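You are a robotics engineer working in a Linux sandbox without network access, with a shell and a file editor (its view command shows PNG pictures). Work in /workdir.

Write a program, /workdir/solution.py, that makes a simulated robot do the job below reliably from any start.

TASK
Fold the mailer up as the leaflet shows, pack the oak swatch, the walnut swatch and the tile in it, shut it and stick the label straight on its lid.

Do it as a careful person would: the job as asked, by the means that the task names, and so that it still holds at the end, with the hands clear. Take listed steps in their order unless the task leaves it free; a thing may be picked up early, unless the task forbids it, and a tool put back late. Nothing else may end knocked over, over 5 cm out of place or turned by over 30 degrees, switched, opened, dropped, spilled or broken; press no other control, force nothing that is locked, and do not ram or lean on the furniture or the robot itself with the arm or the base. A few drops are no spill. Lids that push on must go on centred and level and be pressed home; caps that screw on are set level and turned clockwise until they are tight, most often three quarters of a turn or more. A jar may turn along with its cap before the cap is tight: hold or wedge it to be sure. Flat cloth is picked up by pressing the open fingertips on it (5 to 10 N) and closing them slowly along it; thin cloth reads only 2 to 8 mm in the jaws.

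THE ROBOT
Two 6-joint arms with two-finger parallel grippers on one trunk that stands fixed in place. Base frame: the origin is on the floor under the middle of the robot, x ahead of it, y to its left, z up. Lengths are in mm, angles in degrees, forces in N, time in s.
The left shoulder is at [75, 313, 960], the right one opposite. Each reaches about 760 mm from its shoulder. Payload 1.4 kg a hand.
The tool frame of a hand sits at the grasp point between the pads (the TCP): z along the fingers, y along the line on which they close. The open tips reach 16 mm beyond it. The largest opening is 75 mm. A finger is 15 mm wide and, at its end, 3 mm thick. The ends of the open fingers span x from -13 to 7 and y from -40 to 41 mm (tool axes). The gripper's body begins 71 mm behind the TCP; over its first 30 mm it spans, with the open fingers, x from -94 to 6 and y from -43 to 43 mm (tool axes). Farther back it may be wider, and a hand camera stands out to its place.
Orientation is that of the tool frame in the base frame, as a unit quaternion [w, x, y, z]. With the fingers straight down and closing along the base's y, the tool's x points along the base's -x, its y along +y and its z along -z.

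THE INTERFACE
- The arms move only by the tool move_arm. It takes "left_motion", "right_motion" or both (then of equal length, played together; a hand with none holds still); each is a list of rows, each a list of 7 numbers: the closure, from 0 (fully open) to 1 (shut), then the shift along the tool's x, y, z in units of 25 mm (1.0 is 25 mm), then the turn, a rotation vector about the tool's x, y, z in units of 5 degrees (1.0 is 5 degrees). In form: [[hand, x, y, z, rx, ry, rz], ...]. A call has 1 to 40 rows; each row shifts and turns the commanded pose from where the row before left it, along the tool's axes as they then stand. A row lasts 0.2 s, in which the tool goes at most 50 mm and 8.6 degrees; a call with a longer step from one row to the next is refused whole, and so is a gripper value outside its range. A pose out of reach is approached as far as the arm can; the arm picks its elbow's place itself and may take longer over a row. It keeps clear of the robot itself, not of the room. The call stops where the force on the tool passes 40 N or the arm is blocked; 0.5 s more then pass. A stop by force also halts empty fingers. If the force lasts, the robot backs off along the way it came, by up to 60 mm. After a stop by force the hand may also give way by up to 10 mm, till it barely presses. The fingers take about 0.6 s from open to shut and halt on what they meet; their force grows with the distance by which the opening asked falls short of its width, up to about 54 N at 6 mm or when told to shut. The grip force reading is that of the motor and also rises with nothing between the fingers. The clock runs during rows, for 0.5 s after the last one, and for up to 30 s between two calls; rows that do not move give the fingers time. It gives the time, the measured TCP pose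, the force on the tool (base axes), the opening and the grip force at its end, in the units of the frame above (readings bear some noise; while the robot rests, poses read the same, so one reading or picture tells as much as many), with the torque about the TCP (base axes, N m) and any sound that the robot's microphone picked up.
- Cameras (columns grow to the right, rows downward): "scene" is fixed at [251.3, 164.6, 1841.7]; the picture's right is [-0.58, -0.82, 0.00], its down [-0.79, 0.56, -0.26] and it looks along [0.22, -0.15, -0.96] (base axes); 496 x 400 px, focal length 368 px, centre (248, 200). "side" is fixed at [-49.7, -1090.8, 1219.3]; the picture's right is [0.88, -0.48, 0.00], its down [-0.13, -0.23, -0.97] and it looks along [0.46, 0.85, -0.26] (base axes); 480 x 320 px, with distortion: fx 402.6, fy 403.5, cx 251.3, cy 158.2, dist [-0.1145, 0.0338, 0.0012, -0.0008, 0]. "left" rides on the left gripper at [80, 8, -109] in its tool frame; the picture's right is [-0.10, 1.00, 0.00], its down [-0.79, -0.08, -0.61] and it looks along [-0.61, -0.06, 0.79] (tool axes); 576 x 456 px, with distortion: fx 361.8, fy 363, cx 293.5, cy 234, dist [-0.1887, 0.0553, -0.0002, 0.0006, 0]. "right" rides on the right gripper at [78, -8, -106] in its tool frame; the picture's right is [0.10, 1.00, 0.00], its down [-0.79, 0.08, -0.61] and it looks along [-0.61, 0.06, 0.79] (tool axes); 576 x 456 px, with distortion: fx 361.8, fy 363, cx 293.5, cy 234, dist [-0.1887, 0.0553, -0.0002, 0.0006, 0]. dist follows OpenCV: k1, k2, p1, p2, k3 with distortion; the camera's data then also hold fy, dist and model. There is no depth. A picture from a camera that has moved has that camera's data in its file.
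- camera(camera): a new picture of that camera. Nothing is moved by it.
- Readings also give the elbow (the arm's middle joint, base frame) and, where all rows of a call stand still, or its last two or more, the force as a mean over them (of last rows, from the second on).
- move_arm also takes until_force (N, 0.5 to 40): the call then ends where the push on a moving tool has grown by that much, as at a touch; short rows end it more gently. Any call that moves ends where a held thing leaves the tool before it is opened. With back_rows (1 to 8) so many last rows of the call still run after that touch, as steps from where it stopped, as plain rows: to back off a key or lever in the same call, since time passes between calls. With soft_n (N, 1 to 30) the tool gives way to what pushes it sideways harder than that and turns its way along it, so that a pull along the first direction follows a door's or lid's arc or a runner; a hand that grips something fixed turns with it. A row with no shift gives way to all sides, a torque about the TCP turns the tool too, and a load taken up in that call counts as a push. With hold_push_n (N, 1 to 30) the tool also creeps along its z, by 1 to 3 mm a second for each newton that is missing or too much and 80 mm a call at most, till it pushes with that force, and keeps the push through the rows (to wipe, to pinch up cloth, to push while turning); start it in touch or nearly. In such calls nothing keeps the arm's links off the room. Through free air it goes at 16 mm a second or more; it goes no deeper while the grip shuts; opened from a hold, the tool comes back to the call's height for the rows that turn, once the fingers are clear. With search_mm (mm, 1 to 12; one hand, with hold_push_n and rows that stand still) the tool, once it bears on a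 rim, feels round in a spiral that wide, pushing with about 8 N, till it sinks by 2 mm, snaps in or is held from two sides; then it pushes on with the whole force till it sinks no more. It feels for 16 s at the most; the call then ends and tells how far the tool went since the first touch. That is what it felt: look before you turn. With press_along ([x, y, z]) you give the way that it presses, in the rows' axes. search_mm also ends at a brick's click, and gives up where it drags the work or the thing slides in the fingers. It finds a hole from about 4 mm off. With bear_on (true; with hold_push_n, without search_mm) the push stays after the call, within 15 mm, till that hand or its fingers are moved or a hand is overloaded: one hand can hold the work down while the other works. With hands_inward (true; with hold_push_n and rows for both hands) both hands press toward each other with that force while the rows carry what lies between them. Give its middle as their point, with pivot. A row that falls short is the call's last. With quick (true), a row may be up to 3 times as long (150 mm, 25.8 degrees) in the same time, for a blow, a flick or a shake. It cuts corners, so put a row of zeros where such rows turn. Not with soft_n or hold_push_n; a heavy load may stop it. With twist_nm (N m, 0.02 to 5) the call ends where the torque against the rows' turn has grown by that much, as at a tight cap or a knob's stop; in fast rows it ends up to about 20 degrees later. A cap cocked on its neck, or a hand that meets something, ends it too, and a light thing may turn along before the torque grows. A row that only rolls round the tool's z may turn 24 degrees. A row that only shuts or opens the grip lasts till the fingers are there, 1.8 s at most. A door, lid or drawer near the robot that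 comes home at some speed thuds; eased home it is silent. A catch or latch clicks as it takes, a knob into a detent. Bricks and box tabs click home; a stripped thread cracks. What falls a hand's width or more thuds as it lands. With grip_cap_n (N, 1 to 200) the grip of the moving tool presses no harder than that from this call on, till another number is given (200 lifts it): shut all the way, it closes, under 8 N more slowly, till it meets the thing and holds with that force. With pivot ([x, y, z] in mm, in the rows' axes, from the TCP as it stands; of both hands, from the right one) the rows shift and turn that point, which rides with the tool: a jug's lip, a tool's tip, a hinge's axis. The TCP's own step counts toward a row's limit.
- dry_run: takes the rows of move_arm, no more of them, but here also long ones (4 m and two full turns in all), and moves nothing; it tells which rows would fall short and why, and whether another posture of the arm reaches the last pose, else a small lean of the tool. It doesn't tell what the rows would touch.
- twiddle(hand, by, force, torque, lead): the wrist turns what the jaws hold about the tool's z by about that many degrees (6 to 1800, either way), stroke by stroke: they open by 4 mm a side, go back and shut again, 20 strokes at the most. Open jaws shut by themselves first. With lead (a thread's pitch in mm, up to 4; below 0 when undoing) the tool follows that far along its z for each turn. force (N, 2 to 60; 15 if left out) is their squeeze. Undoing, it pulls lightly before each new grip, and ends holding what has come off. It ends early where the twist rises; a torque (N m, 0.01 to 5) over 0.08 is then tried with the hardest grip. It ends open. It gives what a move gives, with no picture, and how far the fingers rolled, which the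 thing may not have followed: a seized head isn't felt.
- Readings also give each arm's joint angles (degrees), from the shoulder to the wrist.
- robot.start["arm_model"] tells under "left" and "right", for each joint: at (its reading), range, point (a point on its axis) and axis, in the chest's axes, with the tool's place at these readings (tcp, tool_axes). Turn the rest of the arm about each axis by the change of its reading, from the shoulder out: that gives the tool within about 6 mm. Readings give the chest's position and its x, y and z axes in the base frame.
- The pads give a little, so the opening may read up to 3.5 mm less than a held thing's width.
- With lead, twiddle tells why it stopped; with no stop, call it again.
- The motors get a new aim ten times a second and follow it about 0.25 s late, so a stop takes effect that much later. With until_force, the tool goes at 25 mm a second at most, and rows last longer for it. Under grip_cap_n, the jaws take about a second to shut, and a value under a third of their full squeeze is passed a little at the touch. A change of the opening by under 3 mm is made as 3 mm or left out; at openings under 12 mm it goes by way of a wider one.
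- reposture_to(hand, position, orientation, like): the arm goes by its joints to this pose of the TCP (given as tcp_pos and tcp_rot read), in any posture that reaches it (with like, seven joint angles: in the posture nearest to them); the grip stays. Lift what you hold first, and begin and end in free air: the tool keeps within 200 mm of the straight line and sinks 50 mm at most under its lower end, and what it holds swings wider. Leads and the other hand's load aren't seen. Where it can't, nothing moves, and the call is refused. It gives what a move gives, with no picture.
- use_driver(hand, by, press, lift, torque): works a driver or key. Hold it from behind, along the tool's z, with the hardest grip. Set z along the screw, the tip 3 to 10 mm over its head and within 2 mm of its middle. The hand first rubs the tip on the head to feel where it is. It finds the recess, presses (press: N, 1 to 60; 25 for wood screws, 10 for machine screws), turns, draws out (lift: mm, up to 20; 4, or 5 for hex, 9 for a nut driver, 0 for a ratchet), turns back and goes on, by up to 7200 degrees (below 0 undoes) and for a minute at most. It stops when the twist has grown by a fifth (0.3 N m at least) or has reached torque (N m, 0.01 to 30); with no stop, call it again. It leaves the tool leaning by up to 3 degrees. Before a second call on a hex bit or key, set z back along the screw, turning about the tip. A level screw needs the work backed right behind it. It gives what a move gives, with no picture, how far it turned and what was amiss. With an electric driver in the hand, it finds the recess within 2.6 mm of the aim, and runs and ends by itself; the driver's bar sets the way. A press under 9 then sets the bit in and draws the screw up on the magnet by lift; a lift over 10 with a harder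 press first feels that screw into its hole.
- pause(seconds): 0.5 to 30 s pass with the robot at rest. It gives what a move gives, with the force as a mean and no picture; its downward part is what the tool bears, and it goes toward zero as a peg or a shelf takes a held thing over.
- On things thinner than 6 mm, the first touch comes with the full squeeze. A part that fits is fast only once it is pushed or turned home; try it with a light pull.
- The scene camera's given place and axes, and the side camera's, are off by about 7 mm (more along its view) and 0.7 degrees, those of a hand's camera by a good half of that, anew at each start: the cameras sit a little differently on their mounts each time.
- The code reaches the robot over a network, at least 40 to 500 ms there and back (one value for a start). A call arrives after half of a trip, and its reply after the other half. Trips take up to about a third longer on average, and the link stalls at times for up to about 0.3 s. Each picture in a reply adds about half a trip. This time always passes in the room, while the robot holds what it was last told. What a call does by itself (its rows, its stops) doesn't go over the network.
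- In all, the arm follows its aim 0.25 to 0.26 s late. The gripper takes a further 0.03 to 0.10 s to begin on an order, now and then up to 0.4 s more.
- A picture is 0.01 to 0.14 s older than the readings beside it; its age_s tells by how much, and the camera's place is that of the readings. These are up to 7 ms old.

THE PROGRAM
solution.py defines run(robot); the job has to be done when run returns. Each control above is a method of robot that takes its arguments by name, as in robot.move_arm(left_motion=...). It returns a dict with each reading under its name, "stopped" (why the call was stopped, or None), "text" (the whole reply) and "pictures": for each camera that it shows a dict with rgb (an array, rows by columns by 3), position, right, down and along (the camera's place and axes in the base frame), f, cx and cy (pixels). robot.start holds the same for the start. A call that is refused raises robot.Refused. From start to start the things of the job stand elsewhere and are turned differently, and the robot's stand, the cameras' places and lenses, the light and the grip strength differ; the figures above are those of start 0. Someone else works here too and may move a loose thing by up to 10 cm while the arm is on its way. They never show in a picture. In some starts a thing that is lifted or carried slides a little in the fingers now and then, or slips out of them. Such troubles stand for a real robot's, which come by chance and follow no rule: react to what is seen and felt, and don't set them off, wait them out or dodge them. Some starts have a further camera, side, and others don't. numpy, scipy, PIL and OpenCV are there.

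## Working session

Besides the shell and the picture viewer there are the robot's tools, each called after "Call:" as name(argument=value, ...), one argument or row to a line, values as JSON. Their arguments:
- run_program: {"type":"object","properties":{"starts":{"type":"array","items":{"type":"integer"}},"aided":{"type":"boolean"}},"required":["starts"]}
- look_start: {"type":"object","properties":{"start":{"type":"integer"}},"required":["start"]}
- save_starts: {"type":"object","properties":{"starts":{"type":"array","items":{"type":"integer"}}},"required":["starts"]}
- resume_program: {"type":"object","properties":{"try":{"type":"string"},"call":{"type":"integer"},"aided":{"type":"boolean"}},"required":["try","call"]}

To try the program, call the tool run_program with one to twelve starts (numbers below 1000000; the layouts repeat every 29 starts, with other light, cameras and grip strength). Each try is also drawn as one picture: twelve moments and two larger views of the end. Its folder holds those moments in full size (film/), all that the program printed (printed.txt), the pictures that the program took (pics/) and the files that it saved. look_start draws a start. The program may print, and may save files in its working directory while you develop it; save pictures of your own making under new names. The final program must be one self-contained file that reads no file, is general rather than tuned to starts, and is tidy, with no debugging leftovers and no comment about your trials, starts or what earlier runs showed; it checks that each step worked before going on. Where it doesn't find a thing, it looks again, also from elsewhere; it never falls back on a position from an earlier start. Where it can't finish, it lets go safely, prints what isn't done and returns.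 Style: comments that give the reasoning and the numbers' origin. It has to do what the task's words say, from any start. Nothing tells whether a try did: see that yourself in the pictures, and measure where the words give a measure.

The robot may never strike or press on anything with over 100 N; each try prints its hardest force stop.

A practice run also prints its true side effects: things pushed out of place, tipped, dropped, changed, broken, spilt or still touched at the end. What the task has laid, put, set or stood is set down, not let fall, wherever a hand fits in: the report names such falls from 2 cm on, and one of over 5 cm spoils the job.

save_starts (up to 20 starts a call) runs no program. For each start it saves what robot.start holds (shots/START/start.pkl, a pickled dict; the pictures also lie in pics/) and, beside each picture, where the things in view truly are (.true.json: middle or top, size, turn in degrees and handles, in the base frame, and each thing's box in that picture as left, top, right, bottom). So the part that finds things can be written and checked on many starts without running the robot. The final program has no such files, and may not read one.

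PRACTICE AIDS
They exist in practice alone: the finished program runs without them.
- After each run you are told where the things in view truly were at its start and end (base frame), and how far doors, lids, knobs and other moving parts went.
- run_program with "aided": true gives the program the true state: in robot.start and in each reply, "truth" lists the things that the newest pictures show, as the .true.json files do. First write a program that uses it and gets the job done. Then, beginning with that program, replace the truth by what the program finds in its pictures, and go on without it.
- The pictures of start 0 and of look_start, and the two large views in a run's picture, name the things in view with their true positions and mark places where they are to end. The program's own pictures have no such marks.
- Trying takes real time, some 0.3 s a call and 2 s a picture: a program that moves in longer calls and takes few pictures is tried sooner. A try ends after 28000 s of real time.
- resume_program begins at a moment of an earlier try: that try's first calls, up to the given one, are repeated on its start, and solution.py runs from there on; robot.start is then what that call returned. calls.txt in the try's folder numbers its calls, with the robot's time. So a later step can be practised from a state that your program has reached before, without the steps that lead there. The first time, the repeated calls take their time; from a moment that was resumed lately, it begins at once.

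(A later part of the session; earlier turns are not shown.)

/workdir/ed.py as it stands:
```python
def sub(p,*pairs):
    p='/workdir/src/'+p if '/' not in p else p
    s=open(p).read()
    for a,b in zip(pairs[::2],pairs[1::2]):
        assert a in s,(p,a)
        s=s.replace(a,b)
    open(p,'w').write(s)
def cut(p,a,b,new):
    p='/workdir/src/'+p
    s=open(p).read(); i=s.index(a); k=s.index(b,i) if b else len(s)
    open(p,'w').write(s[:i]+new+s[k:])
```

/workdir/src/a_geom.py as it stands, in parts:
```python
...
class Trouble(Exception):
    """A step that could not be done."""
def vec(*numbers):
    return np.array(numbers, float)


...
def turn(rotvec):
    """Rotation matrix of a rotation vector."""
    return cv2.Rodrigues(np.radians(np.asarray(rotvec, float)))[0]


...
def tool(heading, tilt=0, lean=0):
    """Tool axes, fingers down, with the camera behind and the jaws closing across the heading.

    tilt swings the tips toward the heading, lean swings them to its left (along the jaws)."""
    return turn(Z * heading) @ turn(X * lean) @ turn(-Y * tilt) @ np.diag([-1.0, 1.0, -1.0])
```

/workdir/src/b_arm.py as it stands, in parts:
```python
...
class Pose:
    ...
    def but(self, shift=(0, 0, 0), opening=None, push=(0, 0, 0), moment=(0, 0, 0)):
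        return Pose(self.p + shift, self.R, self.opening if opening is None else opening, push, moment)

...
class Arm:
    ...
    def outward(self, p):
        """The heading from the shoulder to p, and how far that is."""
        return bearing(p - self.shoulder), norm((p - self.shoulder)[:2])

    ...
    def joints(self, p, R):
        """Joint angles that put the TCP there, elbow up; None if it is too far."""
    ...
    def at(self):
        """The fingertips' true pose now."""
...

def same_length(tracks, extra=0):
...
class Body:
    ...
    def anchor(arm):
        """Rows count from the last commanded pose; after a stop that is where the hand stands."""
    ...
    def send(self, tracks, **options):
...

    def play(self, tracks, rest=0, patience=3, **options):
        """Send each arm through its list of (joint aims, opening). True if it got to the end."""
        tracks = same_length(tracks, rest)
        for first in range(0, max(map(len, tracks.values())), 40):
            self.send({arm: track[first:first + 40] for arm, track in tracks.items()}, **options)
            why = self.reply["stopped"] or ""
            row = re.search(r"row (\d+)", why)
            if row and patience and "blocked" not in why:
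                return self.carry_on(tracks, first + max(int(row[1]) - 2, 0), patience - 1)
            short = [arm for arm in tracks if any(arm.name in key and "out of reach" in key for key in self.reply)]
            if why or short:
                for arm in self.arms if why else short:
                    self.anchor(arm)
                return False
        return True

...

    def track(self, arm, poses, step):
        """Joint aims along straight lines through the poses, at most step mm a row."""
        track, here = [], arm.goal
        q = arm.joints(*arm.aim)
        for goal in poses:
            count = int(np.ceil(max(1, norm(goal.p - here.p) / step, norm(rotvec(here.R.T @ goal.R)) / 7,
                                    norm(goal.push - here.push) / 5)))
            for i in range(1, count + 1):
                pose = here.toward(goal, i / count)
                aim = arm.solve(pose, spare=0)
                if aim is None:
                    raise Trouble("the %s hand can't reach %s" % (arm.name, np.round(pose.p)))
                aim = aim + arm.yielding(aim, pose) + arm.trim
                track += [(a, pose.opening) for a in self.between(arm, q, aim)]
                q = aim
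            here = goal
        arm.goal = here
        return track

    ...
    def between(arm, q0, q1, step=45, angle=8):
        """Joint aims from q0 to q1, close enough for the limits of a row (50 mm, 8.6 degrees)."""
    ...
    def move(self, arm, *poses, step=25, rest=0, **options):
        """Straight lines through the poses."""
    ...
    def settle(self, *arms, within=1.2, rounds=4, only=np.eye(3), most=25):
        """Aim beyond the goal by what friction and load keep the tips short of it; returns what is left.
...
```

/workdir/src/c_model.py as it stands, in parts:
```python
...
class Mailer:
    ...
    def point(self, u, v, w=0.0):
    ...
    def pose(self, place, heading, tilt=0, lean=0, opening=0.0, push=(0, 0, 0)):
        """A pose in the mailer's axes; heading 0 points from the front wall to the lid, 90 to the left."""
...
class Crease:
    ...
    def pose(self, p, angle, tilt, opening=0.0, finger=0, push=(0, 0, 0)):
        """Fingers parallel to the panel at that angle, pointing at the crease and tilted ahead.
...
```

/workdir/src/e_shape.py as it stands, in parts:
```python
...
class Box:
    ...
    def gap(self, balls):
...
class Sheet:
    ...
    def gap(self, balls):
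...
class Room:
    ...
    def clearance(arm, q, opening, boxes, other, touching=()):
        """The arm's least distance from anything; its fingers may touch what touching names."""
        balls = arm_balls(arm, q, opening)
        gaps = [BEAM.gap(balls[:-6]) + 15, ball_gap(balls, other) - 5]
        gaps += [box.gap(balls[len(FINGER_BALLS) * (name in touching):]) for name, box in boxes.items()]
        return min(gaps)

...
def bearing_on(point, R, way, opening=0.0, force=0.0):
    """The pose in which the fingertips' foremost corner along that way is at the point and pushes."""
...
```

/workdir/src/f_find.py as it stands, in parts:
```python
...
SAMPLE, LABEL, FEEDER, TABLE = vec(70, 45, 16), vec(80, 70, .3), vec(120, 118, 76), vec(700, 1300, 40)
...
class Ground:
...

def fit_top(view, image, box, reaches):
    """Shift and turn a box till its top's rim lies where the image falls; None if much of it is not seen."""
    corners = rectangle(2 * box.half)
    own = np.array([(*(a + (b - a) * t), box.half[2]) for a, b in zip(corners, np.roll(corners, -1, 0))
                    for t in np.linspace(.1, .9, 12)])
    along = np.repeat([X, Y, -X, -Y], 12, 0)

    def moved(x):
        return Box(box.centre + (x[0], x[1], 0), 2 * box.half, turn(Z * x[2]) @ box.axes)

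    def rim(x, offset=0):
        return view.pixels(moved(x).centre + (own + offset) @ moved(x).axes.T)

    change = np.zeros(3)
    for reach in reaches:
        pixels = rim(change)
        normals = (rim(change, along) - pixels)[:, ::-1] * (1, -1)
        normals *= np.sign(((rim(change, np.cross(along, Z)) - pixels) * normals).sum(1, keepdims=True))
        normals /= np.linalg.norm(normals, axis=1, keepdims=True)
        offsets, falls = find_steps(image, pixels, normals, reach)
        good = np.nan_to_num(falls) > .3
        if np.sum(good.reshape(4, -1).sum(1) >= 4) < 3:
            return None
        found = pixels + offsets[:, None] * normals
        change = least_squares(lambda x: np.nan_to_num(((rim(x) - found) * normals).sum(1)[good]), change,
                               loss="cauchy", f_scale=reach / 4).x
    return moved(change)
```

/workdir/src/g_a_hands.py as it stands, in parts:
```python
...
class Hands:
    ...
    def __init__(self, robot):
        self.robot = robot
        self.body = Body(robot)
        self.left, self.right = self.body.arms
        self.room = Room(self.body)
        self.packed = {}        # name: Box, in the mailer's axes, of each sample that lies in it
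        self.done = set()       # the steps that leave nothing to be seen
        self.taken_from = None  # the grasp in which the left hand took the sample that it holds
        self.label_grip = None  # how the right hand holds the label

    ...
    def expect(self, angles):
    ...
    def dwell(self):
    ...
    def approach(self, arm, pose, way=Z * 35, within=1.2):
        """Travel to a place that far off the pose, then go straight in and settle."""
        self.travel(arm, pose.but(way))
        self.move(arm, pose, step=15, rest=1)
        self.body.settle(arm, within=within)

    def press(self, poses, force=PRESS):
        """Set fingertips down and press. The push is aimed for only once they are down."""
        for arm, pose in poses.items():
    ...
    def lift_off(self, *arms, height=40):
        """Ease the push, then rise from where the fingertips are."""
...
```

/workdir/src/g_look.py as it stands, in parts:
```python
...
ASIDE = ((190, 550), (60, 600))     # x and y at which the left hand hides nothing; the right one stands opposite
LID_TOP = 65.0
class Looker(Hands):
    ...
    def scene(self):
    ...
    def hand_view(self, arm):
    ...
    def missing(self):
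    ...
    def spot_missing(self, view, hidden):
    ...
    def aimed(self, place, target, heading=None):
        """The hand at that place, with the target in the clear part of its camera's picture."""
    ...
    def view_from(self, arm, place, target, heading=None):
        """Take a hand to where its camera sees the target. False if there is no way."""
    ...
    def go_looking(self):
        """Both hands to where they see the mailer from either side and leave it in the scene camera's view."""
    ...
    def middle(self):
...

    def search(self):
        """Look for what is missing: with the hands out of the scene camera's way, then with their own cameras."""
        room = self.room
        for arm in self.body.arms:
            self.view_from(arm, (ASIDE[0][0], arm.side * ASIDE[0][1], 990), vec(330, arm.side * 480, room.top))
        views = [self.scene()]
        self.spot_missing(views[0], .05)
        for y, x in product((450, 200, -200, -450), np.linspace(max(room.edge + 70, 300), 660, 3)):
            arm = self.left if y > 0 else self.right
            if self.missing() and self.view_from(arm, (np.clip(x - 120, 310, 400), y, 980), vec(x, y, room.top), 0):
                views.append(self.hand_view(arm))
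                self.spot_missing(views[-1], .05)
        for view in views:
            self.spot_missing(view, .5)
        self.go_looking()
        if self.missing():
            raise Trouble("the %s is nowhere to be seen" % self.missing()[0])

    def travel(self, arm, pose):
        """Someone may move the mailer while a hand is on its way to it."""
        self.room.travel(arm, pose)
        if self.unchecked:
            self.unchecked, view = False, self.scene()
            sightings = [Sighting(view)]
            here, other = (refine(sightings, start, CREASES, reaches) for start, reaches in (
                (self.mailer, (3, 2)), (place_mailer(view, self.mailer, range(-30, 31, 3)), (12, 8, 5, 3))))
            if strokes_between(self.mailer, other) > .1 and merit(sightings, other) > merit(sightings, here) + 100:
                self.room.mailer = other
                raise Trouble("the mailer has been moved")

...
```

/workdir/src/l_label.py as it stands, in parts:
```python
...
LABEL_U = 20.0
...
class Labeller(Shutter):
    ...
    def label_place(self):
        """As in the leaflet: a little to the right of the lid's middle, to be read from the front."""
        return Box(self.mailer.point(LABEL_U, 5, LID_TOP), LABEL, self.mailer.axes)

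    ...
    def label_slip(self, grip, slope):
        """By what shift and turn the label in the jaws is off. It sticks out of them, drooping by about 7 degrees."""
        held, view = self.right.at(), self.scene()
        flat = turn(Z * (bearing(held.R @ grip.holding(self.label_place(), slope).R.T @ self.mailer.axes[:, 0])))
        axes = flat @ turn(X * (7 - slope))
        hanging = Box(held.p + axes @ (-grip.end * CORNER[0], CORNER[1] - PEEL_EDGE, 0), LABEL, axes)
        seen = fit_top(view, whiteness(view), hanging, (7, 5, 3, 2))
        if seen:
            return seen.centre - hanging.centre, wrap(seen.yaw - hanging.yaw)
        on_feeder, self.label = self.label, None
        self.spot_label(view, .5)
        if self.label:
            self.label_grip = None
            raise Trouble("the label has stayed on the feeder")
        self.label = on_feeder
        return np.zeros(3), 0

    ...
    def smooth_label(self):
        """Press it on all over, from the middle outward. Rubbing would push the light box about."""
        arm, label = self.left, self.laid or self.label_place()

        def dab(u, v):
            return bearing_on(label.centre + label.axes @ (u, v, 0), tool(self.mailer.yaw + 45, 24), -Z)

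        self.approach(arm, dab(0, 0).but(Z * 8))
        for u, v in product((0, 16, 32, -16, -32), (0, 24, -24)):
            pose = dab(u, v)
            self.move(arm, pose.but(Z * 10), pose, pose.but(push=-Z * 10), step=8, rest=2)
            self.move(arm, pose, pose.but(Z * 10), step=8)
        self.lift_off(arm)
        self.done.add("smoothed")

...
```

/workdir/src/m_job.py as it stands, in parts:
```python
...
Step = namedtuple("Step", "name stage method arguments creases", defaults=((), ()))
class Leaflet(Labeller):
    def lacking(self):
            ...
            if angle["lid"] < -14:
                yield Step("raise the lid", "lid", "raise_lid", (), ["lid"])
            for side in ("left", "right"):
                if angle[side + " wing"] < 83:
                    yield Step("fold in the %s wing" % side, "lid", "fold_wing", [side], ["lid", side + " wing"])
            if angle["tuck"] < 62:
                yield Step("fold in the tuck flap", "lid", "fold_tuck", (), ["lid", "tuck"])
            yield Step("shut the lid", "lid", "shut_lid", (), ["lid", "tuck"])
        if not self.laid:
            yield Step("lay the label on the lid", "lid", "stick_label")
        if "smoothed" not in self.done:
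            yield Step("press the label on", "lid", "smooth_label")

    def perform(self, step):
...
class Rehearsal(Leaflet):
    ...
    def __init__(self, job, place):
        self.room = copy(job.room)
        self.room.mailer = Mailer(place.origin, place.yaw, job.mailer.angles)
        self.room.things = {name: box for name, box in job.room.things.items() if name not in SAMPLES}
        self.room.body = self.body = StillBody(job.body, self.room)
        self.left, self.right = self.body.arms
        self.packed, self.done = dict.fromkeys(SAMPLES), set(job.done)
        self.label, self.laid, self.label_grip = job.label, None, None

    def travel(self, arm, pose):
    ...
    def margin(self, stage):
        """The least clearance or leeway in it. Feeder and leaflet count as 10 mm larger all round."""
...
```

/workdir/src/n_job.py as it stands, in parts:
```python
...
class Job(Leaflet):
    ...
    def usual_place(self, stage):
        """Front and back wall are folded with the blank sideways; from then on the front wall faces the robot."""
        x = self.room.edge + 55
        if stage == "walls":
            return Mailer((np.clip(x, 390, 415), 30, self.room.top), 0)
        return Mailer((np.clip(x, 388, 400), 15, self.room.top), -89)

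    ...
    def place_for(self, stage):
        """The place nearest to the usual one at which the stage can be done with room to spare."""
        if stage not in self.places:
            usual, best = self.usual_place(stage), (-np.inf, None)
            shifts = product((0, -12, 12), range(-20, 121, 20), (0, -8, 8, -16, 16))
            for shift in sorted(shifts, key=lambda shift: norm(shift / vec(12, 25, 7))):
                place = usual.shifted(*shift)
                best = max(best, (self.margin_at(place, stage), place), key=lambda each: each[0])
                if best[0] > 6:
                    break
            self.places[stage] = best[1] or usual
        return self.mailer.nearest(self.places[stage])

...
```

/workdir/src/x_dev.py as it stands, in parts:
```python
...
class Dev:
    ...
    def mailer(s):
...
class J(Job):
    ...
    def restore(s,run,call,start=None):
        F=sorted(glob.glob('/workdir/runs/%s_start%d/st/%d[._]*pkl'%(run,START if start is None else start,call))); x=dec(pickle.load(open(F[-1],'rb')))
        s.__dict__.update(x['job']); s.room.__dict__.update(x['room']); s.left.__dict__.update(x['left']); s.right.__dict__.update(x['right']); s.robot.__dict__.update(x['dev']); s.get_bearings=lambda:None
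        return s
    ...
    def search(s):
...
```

```bash
cd /workdir && cp -r src bak_0900 && cat > p1.py <<'EOF'
from ed import *
cut('b_arm.py','    def play(self, tracks','    def track(self, arm','''    def shortfall(self, arm):
        """By how many mm the last call's rows were out of the arm's reach."""
        said = " ".join(str(text) for key, text in self.reply.items() if arm.name in key and "out of reach" in key)
        return max(map(float, re.findall(r"short by ([\\d.]+) mm", said)), default=np.inf) + .1 if said else 0

    def play(self, tracks, rest=0, patience=3, **options):
        """Send each arm through its list of (joint aims, opening). True if it got to the end, or nearly."""
        tracks = same_length(tracks, rest)
        count = max(map(len, tracks.values()))
        for first in range(0, count, 40):
            self.send({arm: track[first:first + 40] for arm, track in tracks.items()}, **options)
            why = self.reply["stopped"] or ""
            row = re.search(r"row (\\d+)", why)
            if row and patience and "blocked" not in why:
                # A brief knock, or card sliding out between the fingers, ends a call and makes both arms let up.
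                return self.carry_on(tracks, first + max(int(row[1]) - 2, 0), self.arms, patience - 1)
            short = [arm for arm in tracks if self.shortfall(arm)]
            if why or any(self.shortfall(arm) > 25 for arm in short):
                for arm in self.arms if why else short:
                    self.anchor(arm)
                return False
            for arm in short:
                arm.aim = arm.read_pose
            if short and first + 40 < count:
                return self.carry_on(tracks, first + 40, short, patience)
        return True

    def carry_on(self, tracks, row, behind, patience):
        """Go on from that row, once the arms that have fallen behind have caught up."""
        ahead, catching_up = {}, {}
        for arm in self.arms:
            ahead[arm] = tracks[arm][row:] if arm in tracks else [(arm.joints(*arm.aim), arm.goal.opening)]
            if arm in behind:
                arm.aim = arm.read_pose
            aim, opening = ahead[arm][0]
            catching_up[arm] = [(q, opening) for q in self.between(arm, arm.joints(*arm.aim), aim, 15)]
        return self.play({arm: track + ahead[arm] for arm, track in same_length(catching_up).items()}, 0, patience)

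''')
sub('e_shape.py','BEAM.gap(balls[:-6]) + 15','BEAM.gap(balls[:-6]) + 8')
sub('g_a_hands.py','''        self.travel(arm, pose.but(way))
        self.move(arm, pose, step=15, rest=1)
        self.body.settle(arm, within=within)
''','''        self.travel(arm, pose.but(way))
        self.body.settle(arm, within=6, rounds=2)
        self.move(arm, pose, step=15, rest=1)
        if self.body.settle(arm, within=within) > 9:
            raise Trouble("something is in the %s hand's way" % arm.name)
''','self.done = set()       # the steps that leave nothing to be seen','self.done = Counter()   # how often the steps that leave little to be seen have been done')
sub('n_job.py','np.clip(x, 390, 415), 30','min(410, self.room.edge + 215), 30',
'''        x = self.room.edge + 55
''','',
'np.clip(x, 388, 400)','np.clip(self.room.edge + 55, 388, 400)',
'product((0, -12, 12), range','product((0, 12, -12, 24, -24), range')
sub('m_job.py','set(job.done)','job.done.copy()')
EOF
python3 p1.py; grep -n "self.done" src/*.py; cat src/j_pack.py; sed -n 1,200p src/f_state.py | grep -n "def settled" -A22
```

```text
src/g_a_hands.py:31:        self.done = Counter()   # how often the steps that leave little to be seen have been done
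src/j_pack.py:56:        self.done.add(name + " nudged")
src/j_pack.py:74:        self.done.add("gathered")
src/l_label.py:127:        self.done.add("smoothed")
src/m_job.py:32:            elif "tile" not in self.packed and name + " nudged" not in self.done:
src/m_job.py:34:        if "gathered" not in self.done and angle["lid"] < 20:
src/m_job.py:47:        if "smoothed" not in self.done:
src/m_job.py:93:        self.packed, self.done = dict.fromkeys(SAMPLES), job.done.copy()

# ---------------------------------------------------------------- packing

# The samples lie side by side, clear of the wings and the tuck flap. The hand is too broad to set one
# down beside a wall, so the two light ones are set down nearer the middle and nudged outward.
PACKED_V, SET_DOWN_U, OUTERMOST_U = 5.0, 18.0, 73.5


class Packer(Folder):
    def free_side(self):
        """Where the next swatch goes (-1: left)."""
        return -np.sign(sum(box.centre[0] for box in self.packed.values()) or 1)

    def pack(self, name):
        arm, box, mailer = self.left, self.room.things[name], self.mailer
        grasp = self.sample_grasp(name, tidy=True)
        self.take_sample(name, grasp)
        held = arm.at()
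        side = self.free_side() * (name != "tile")
        swivel = wrap(mailer.yaw + 180 - bearing(grasp.R[:, 1]))
        spot = vec(side * SET_DOWN_U, PACKED_V, CARD + SAMPLE[2] / 2)
        down = grasp.swung(box.centre, Z * swivel).but(mailer.point(*spot) - box.centre + Z * (held.p - grasp.p)[2], 0)
        self.move(arm, grasp.but(Z * 40, 0))
        self.check_held(name)
        self.approach(arm, down.but(Z * 85), Z * 15, within=2)
        self.check_held(name)
        # Between its neighbours there is room for the very tips only: they stay 6 mm higher.
        self.set_down(down.but(Z * 6 * (not side)), 48, 3 * abs(side))
        self.packed[name] = Box(spot, SAMPLE, turn(Z * 90))
        self.move(arm, down.but(Z * 26, 48), step=12)
        if side:
            self.nudge(name)
        else:
            self.move(arm, arm.goal.but(Z * 85), step=20)

    def nudge(self, name):
        """Push a swatch outward with the back of the shut fingers, which is broad enough to keep it square."""
        arm, box = self.left, self.packed[name]
        side, half = np.sign(box.centre[0] or 1), np.abs(box.axes[0]) @ box.half

        def pusher(edge, w):
            """Against the swatch when its inner edge is that far out."""
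            return self.mailer.pose((side * (edge - 5), np.clip(box.centre[1] - 5, -10, 5), w), -side * 4, 22)

        start, to = abs(box.centre[0]) - half, OUTERMOST_U - 2 * half
        if self.mailer.own(arm.at().p)[2] > WALL:
            self.approach(arm, pusher(start, 85), Z * 15, within=2)
        self.move(arm, pusher(start + 10, 30), pusher(start - 7, 30), pusher(start - 7, 9), step=12, rest=1)
        self.body.settle(arm, within=1.5)
        self.move(arm, pusher(to - 3, 9), step=5, rest=1)
        self.move(arm, pusher(to, 9), rest=1)
        self.body.settle(arm, within=1)
        self.move(arm, pusher(to - 15, 12), step=8)
        self.move(arm, arm.goal.but(Z * 85), step=20)
        self.packed[name] = Box(vec(side * (to + half), *box.centre[1:]), SAMPLE, box.axes)
        self.done.add(name + " nudged")

    def gather(self):
        """The fingers that set the tile down spread the swatches to where the wings will come down."""
        arm = self.left
        for side in (-1, 1):
            def tips(u, w):
                """Leaning by the fingers' taper, the tips get right into the corner; there they are 6 mm thick."""
                R = tool(self.mailer.yaw + 90, 26, -28 * side)
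                return bearing_on(self.mailer.point(side * u, PACKED_V, w), R, -Z)

            self.approach(arm, tips(76, 30), Z * 60, within=1.5)
            self.move(arm, tips(82, 24), rest=1)
            self.body.settle(arm, rounds=1)
            self.move(arm, tips(82, 9), step=4, rest=1)
            self.move(arm, tips(72, 9), step=4, rest=1)
            self.body.settle(arm, rounds=3)
            self.move(arm, tips(73, 30), tips(60, 95), step=15)
        self.done.add("gathered")
137:def settled(mailer, bent):
138-    """The creases that need no measuring: latched, out of sight, or in a side wall that still lies flat."""
139-    names = latched(mailer)
140-    names += [side + part for side in SIDES for part in (" top", " inner") if abs(mailer.angles[side + " outer"]) < 15]
141-    return [name for name in names if name not in bent] + ["tuck", "left wing", "right wing"] * int(mailer.angles["lid"] >= TUCKED)
142-
143-
144-def fit_mailer(views, guess, bent, yaws):
145-    """The mailer as the views show it (the first is the scene camera's), and the share of its rim found."""
146-    sightings = [Sighting(view) for view in views]
147-    starts = [refine(sightings, start, CREASES, (12, 8, 5, 3)) for start in (guess, place_mailer(views[0], guess, yaws))]
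148-    mailer = max(starts, key=lambda start: merit(sightings, start))
149-    for doubtful in (bent, ()):
150-        mailer = refine(sightings, mailer, settled(mailer, bent) + list(doubtful), (5, 4, 3))
151-        for name in CREASES:
152-            expected, found = support(sightings, mailer)[:, NAMES.index(name)]
153-            if name not in settled(mailer, bent) and (name in doubtful or found < .6 * expected - 10):
154-                mailer = scan_crease(sightings, mailer, name)
155-    mailer = refine(sightings, mailer, settled(mailer, bent), (4, 3, 2.5, 2.5))
156-    expected, found = support(sightings, mailer).sum(1)
157-    return mailer.folded(dict.fromkeys(latched(mailer), 90.)), found / max(expected, 1)
```

```bash
cd /workdir && cat > p2.py <<'EOF'
from ed import *
sub('j_pack.py','self.done.add(name + " nudged")','self.done[name + " nudged"] += 1','self.done.add("gathered")','self.done["gathered"] += 1')
sub('l_label.py','self.done.add("smoothed")','self.done["smoothed"] += 1',
'self.mailer.point(LABEL_U, 5, LID_TOP), LABEL','self.mailer.point(LABEL_U, 2, LID_TOP), LABEL',
'''            self.move(arm, pose.but(Z * 10), pose, pose.but(push=-Z * 10), step=8, rest=2)
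            self.move(arm, pose, pose.but(Z * 10), step=8)
''','''            self.move(arm, pose.but(Z * 16), pose.but(Z * 4), pose.but(push=-Z * 10), step=8, rest=2)
            self.move(arm, pose, pose.but(Z * 22), step=10)
''')
sub('m_job.py','''        if not self.laid:
            yield Step("lay the label on the lid", "lid", "stick_label")
        if "smoothed" not in self.done:
            yield Step("press the label on", "lid", "smooth_label")
''','''        elif angle["lid"] < 89 and self.done["pressed"] < (6 if self.done["smoothed"] else 2):
            yield Step("press the lid home", "lid", "press_lid", (), ["lid"])
        if not self.laid:
            yield Step("lay the label on the lid", "lid", "stick_label", (), ["lid"])
        if not self.done["smoothed"]:
            yield Step("press the label on", "lid", "smooth_label", (), ["lid"])
''','name + " nudged" not in self.done','not self.done[name + " nudged"]','"gathered" not in self.done','not self.done["gathered"]')
open('src/k_shut.py','a').write('''
    def press_lid(self):
        """Friction alone holds it down, and it may come up a little as a finger leaves it; then try another spot."""
        u, v = ((0, -40), (50, -40), (-50, -40), (0, -15))[self.done["pressed"] % 4]
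        self.press({self.left: bearing_on(self.mailer.point(u, v, LID_TOP + 2), tool(self.mailer.yaw + 60, 24), -Z)}, 12)
        self.dwell()
        self.lift_off(self.left)
        self.done["pressed"] += 1
        self.expect({"lid": 90})
''')
sub('f_find.py','''def fit_top(view, image, box, reaches):
    """Shift and turn a box till its top's rim lies where the image falls; None if much of it is not seen."""
''','''def fit_top(view, image, box, reaches, doubt=(99, 99, 0, 0, 0, 99)):
    """Shift and turn a box till its top's rim lies where the image falls; None if much of it is not seen.

    doubt is how far off it may be, in mm along and in degrees about its own axes."""
''','''        return Box(box.centre + (x[0], x[1], 0), 2 * box.half, turn(Z * x[2]) @ box.axes)
''','''        return Box(box.centre + box.axes @ (x * doubt)[:3], 2 * box.half, box.axes @ turn((x * doubt)[3:]))
''','change = np.zeros(3)','change = np.zeros(6)',
'''        change = least_squares(lambda x: np.nan_to_num(((rim(x) - found) * normals).sum(1)[good]), change,
                               loss="cauchy", f_scale=reach / 4).x''',
'''        change = least_squares(lambda x: np.r_[np.nan_to_num(((rim(x) - found) * normals).sum(1)[good]), x], change,
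                               loss="cauchy", f_scale=reach / 4).x''')
cut('g_look.py','    def search(self):','    def travel(self, arm, pose):','''    def view_of(self, arm, target):
        """A picture of that spot from the hand's camera; None if the hand finds no way there."""
        for height, aside, back in product((240, 190), (0, 50, -50, 100, -100), (130, 60, 240)):
            place = target + Z * height - back * turn(Z * (arm.outward(target)[0] + aside))[:, 0]
            if self.room.margin(arm, [self.aimed(place, target)]) > 20 and self.view_from(arm, place, target):
                return self.hand_view(arm)
        return None

    def search(self):
        """Look for what is missing: with the hands out of the scene camera's way, then with their own cameras."""
        room = self.room
        for arm in self.body.arms:
            self.view_from(arm, (ASIDE[0][0], arm.side * ASIDE[0][1], 990), vec(330, arm.side * 480, room.top))
        views = [self.scene()]
        self.spot_missing(views[0], .05)
        rows = (450, 200, -200, -450)[::-1 if self.missing() == ["label"] else 1]
        for y, x in product(rows, room.edge + vec(70, 190, 310, 430)):
            view = self.missing() and self.view_of(self.left if y > 0 else self.right, vec(x, y, room.top))
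            if view:
                views.append(view)
                self.spot_missing(view, .05)
        for hidden, view in product((.2, .4, .6), views):
            self.spot_missing(view, hidden)
        self.go_looking()
        if self.missing():
            raise Trouble("the %s is nowhere to be seen" % self.missing()[0])

''')
sub('l_label.py','''        held, view = self.right.at(), self.scene()
''','''        held, view = self.right.at(), self.scene()
        for place in ((-45, 95, 215),(-20,50,200)):
          if self.view_from(self.left, self.middle() + place, self.middle()+Z*60, -25): self.hand_view(self.left)
        return np.zeros(3),0
''')
EOF
python3 p2.py; grep -n ">>" runs/071_start[235]/log.txt runs/070_start1/log.txt | grep -i label; grep -n "label_slip\|== slip" runs/071_start[235]/log.txt runs/070_start1/log.txt; cat e40.py
```

```text
runs/071_start2/log.txt:455:>> #898 lay the label on the lid
runs/071_start2/log.txt:476:>> #927 press the label on
runs/071_start3/log.txt:433:>> #849 lay the label on the lid
runs/071_start3/log.txt:458:>> #879 press the label on
runs/071_start5/log.txt:389:>> #761 lay the label on the lid
runs/071_start5/log.txt:410:>> #790 press the label on
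runs/070_start1/log.txt:501:>> #896 lay the label on the lid
runs/070_start1/log.txt:522:>> #923 press the label on
runs/071_start2/log.txt:464:== slip [ 0.2 -7.2  0. ] -4.7
runs/071_start3/log.txt:442:== slip [-1.7 -8.8  0. ] 3.7
runs/071_start5/log.txt:398:== slip [ 2.8 -7.   0. ] -1.3
runs/070_start1/log.txt:510:== slip [-0.3 -6.8  0. ] -0.4
def run(robot):
    j=J(robot).restore('071',812); d=j.robot; a=j.left
    def show(t): j.scene(); log('==',t,round(d.ang['lid'],1),round(d.ang['tuck'],1))
    def dab(u,v,wait=0):
        P=bearing_on(j.mailer.point(u,v,65),tool(j.mailer.yaw+45,24),-Z)
        j.move(a,P.but(Z*30),P.but(Z*8),step=10,rest=1); j.move(a,P,P.but(push=-Z*10),step=8,rest=2)
        if wait: j.body.pause(wait)
        j.lift_off(a); show((u,v))
    j.lift_off(a); show('lift'); j.body.pause(20); show('wait')
    dab(4,10); dab(4,35); dab(-12,10); dab(-12,-14); dab(-50,10); j.body.pause(30); show('wait'); dab(-50,-40,7); j.body.pause(30); show('wait'); dab(50,-40)
```

```bash
cd /workdir && sed -i "s/s.get_bearings=lambda:None/s.get_bearings=lambda:None; s.done=Counter(s.done)/" src/x_dev.py && ./mk.sh && python3 -c "import solution" && cat mk.sh && cat off.py | head -30
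```

```text
#!/bin/bash
cd /workdir; cat src/[a-w]_*.py src/x_dev.py "$@" > solution.py; python3 -c "import ast;ast.parse(open('solution.py').read())"
import glob,pickle,json,time,os,re,sys
exec(''.join(open(f).read() for f in sorted(glob.glob('/workdir/src/[a-w]_*.py'))))
np.set_printoptions(precision=1,suppress=True,linewidth=200)
class FakeRobot:
    def __init__(s,n=0): s.start=pickle.load(open('/workdir/shots/%d/start.pkl'%n,'rb'))
def world(F=(425,70,-90),angles=None,edge=353):
    j=Hands(FakeRobot()); r=j.room; r.table=Box((edge+350,-15,720),(700,1300,40)); r.things={'leaflet':Box((edge+600,0,900),(300,520,320))}
    r.mailer=Mailer((F[0],F[1],740),F[2],angles or {'front':88,'back':82,'lid':-42,'tuck':5})
    return j
def put(arm,pose):
    arm.q=arm.solve(pose,-5); arm.opening=pose.opening; arm.goal=pose; arm.aim=arm.chain(arm.q)[:2]
def why(room,arm,pose,boxes,beside=None):
    q=arm.solve(pose,0)
    if q is None: return 'X'
    B=arm_balls(arm,q,pose.opening)
    d={k:b.gap(B) for k,b in boxes.items()}|{'other':ball_gap(B,room.other_balls(arm,beside)),'lee':4*arm.leeway(q),'elbow':q[2]-ELBOW_BENT,'beam':BEAM.gap(B[:-6])+15}
    k=min(d,key=d.get); return '%.0f%s'%(d[k],'' if d[k]>12 else ':'+k.replace('right ','').replace('left ',''))
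```

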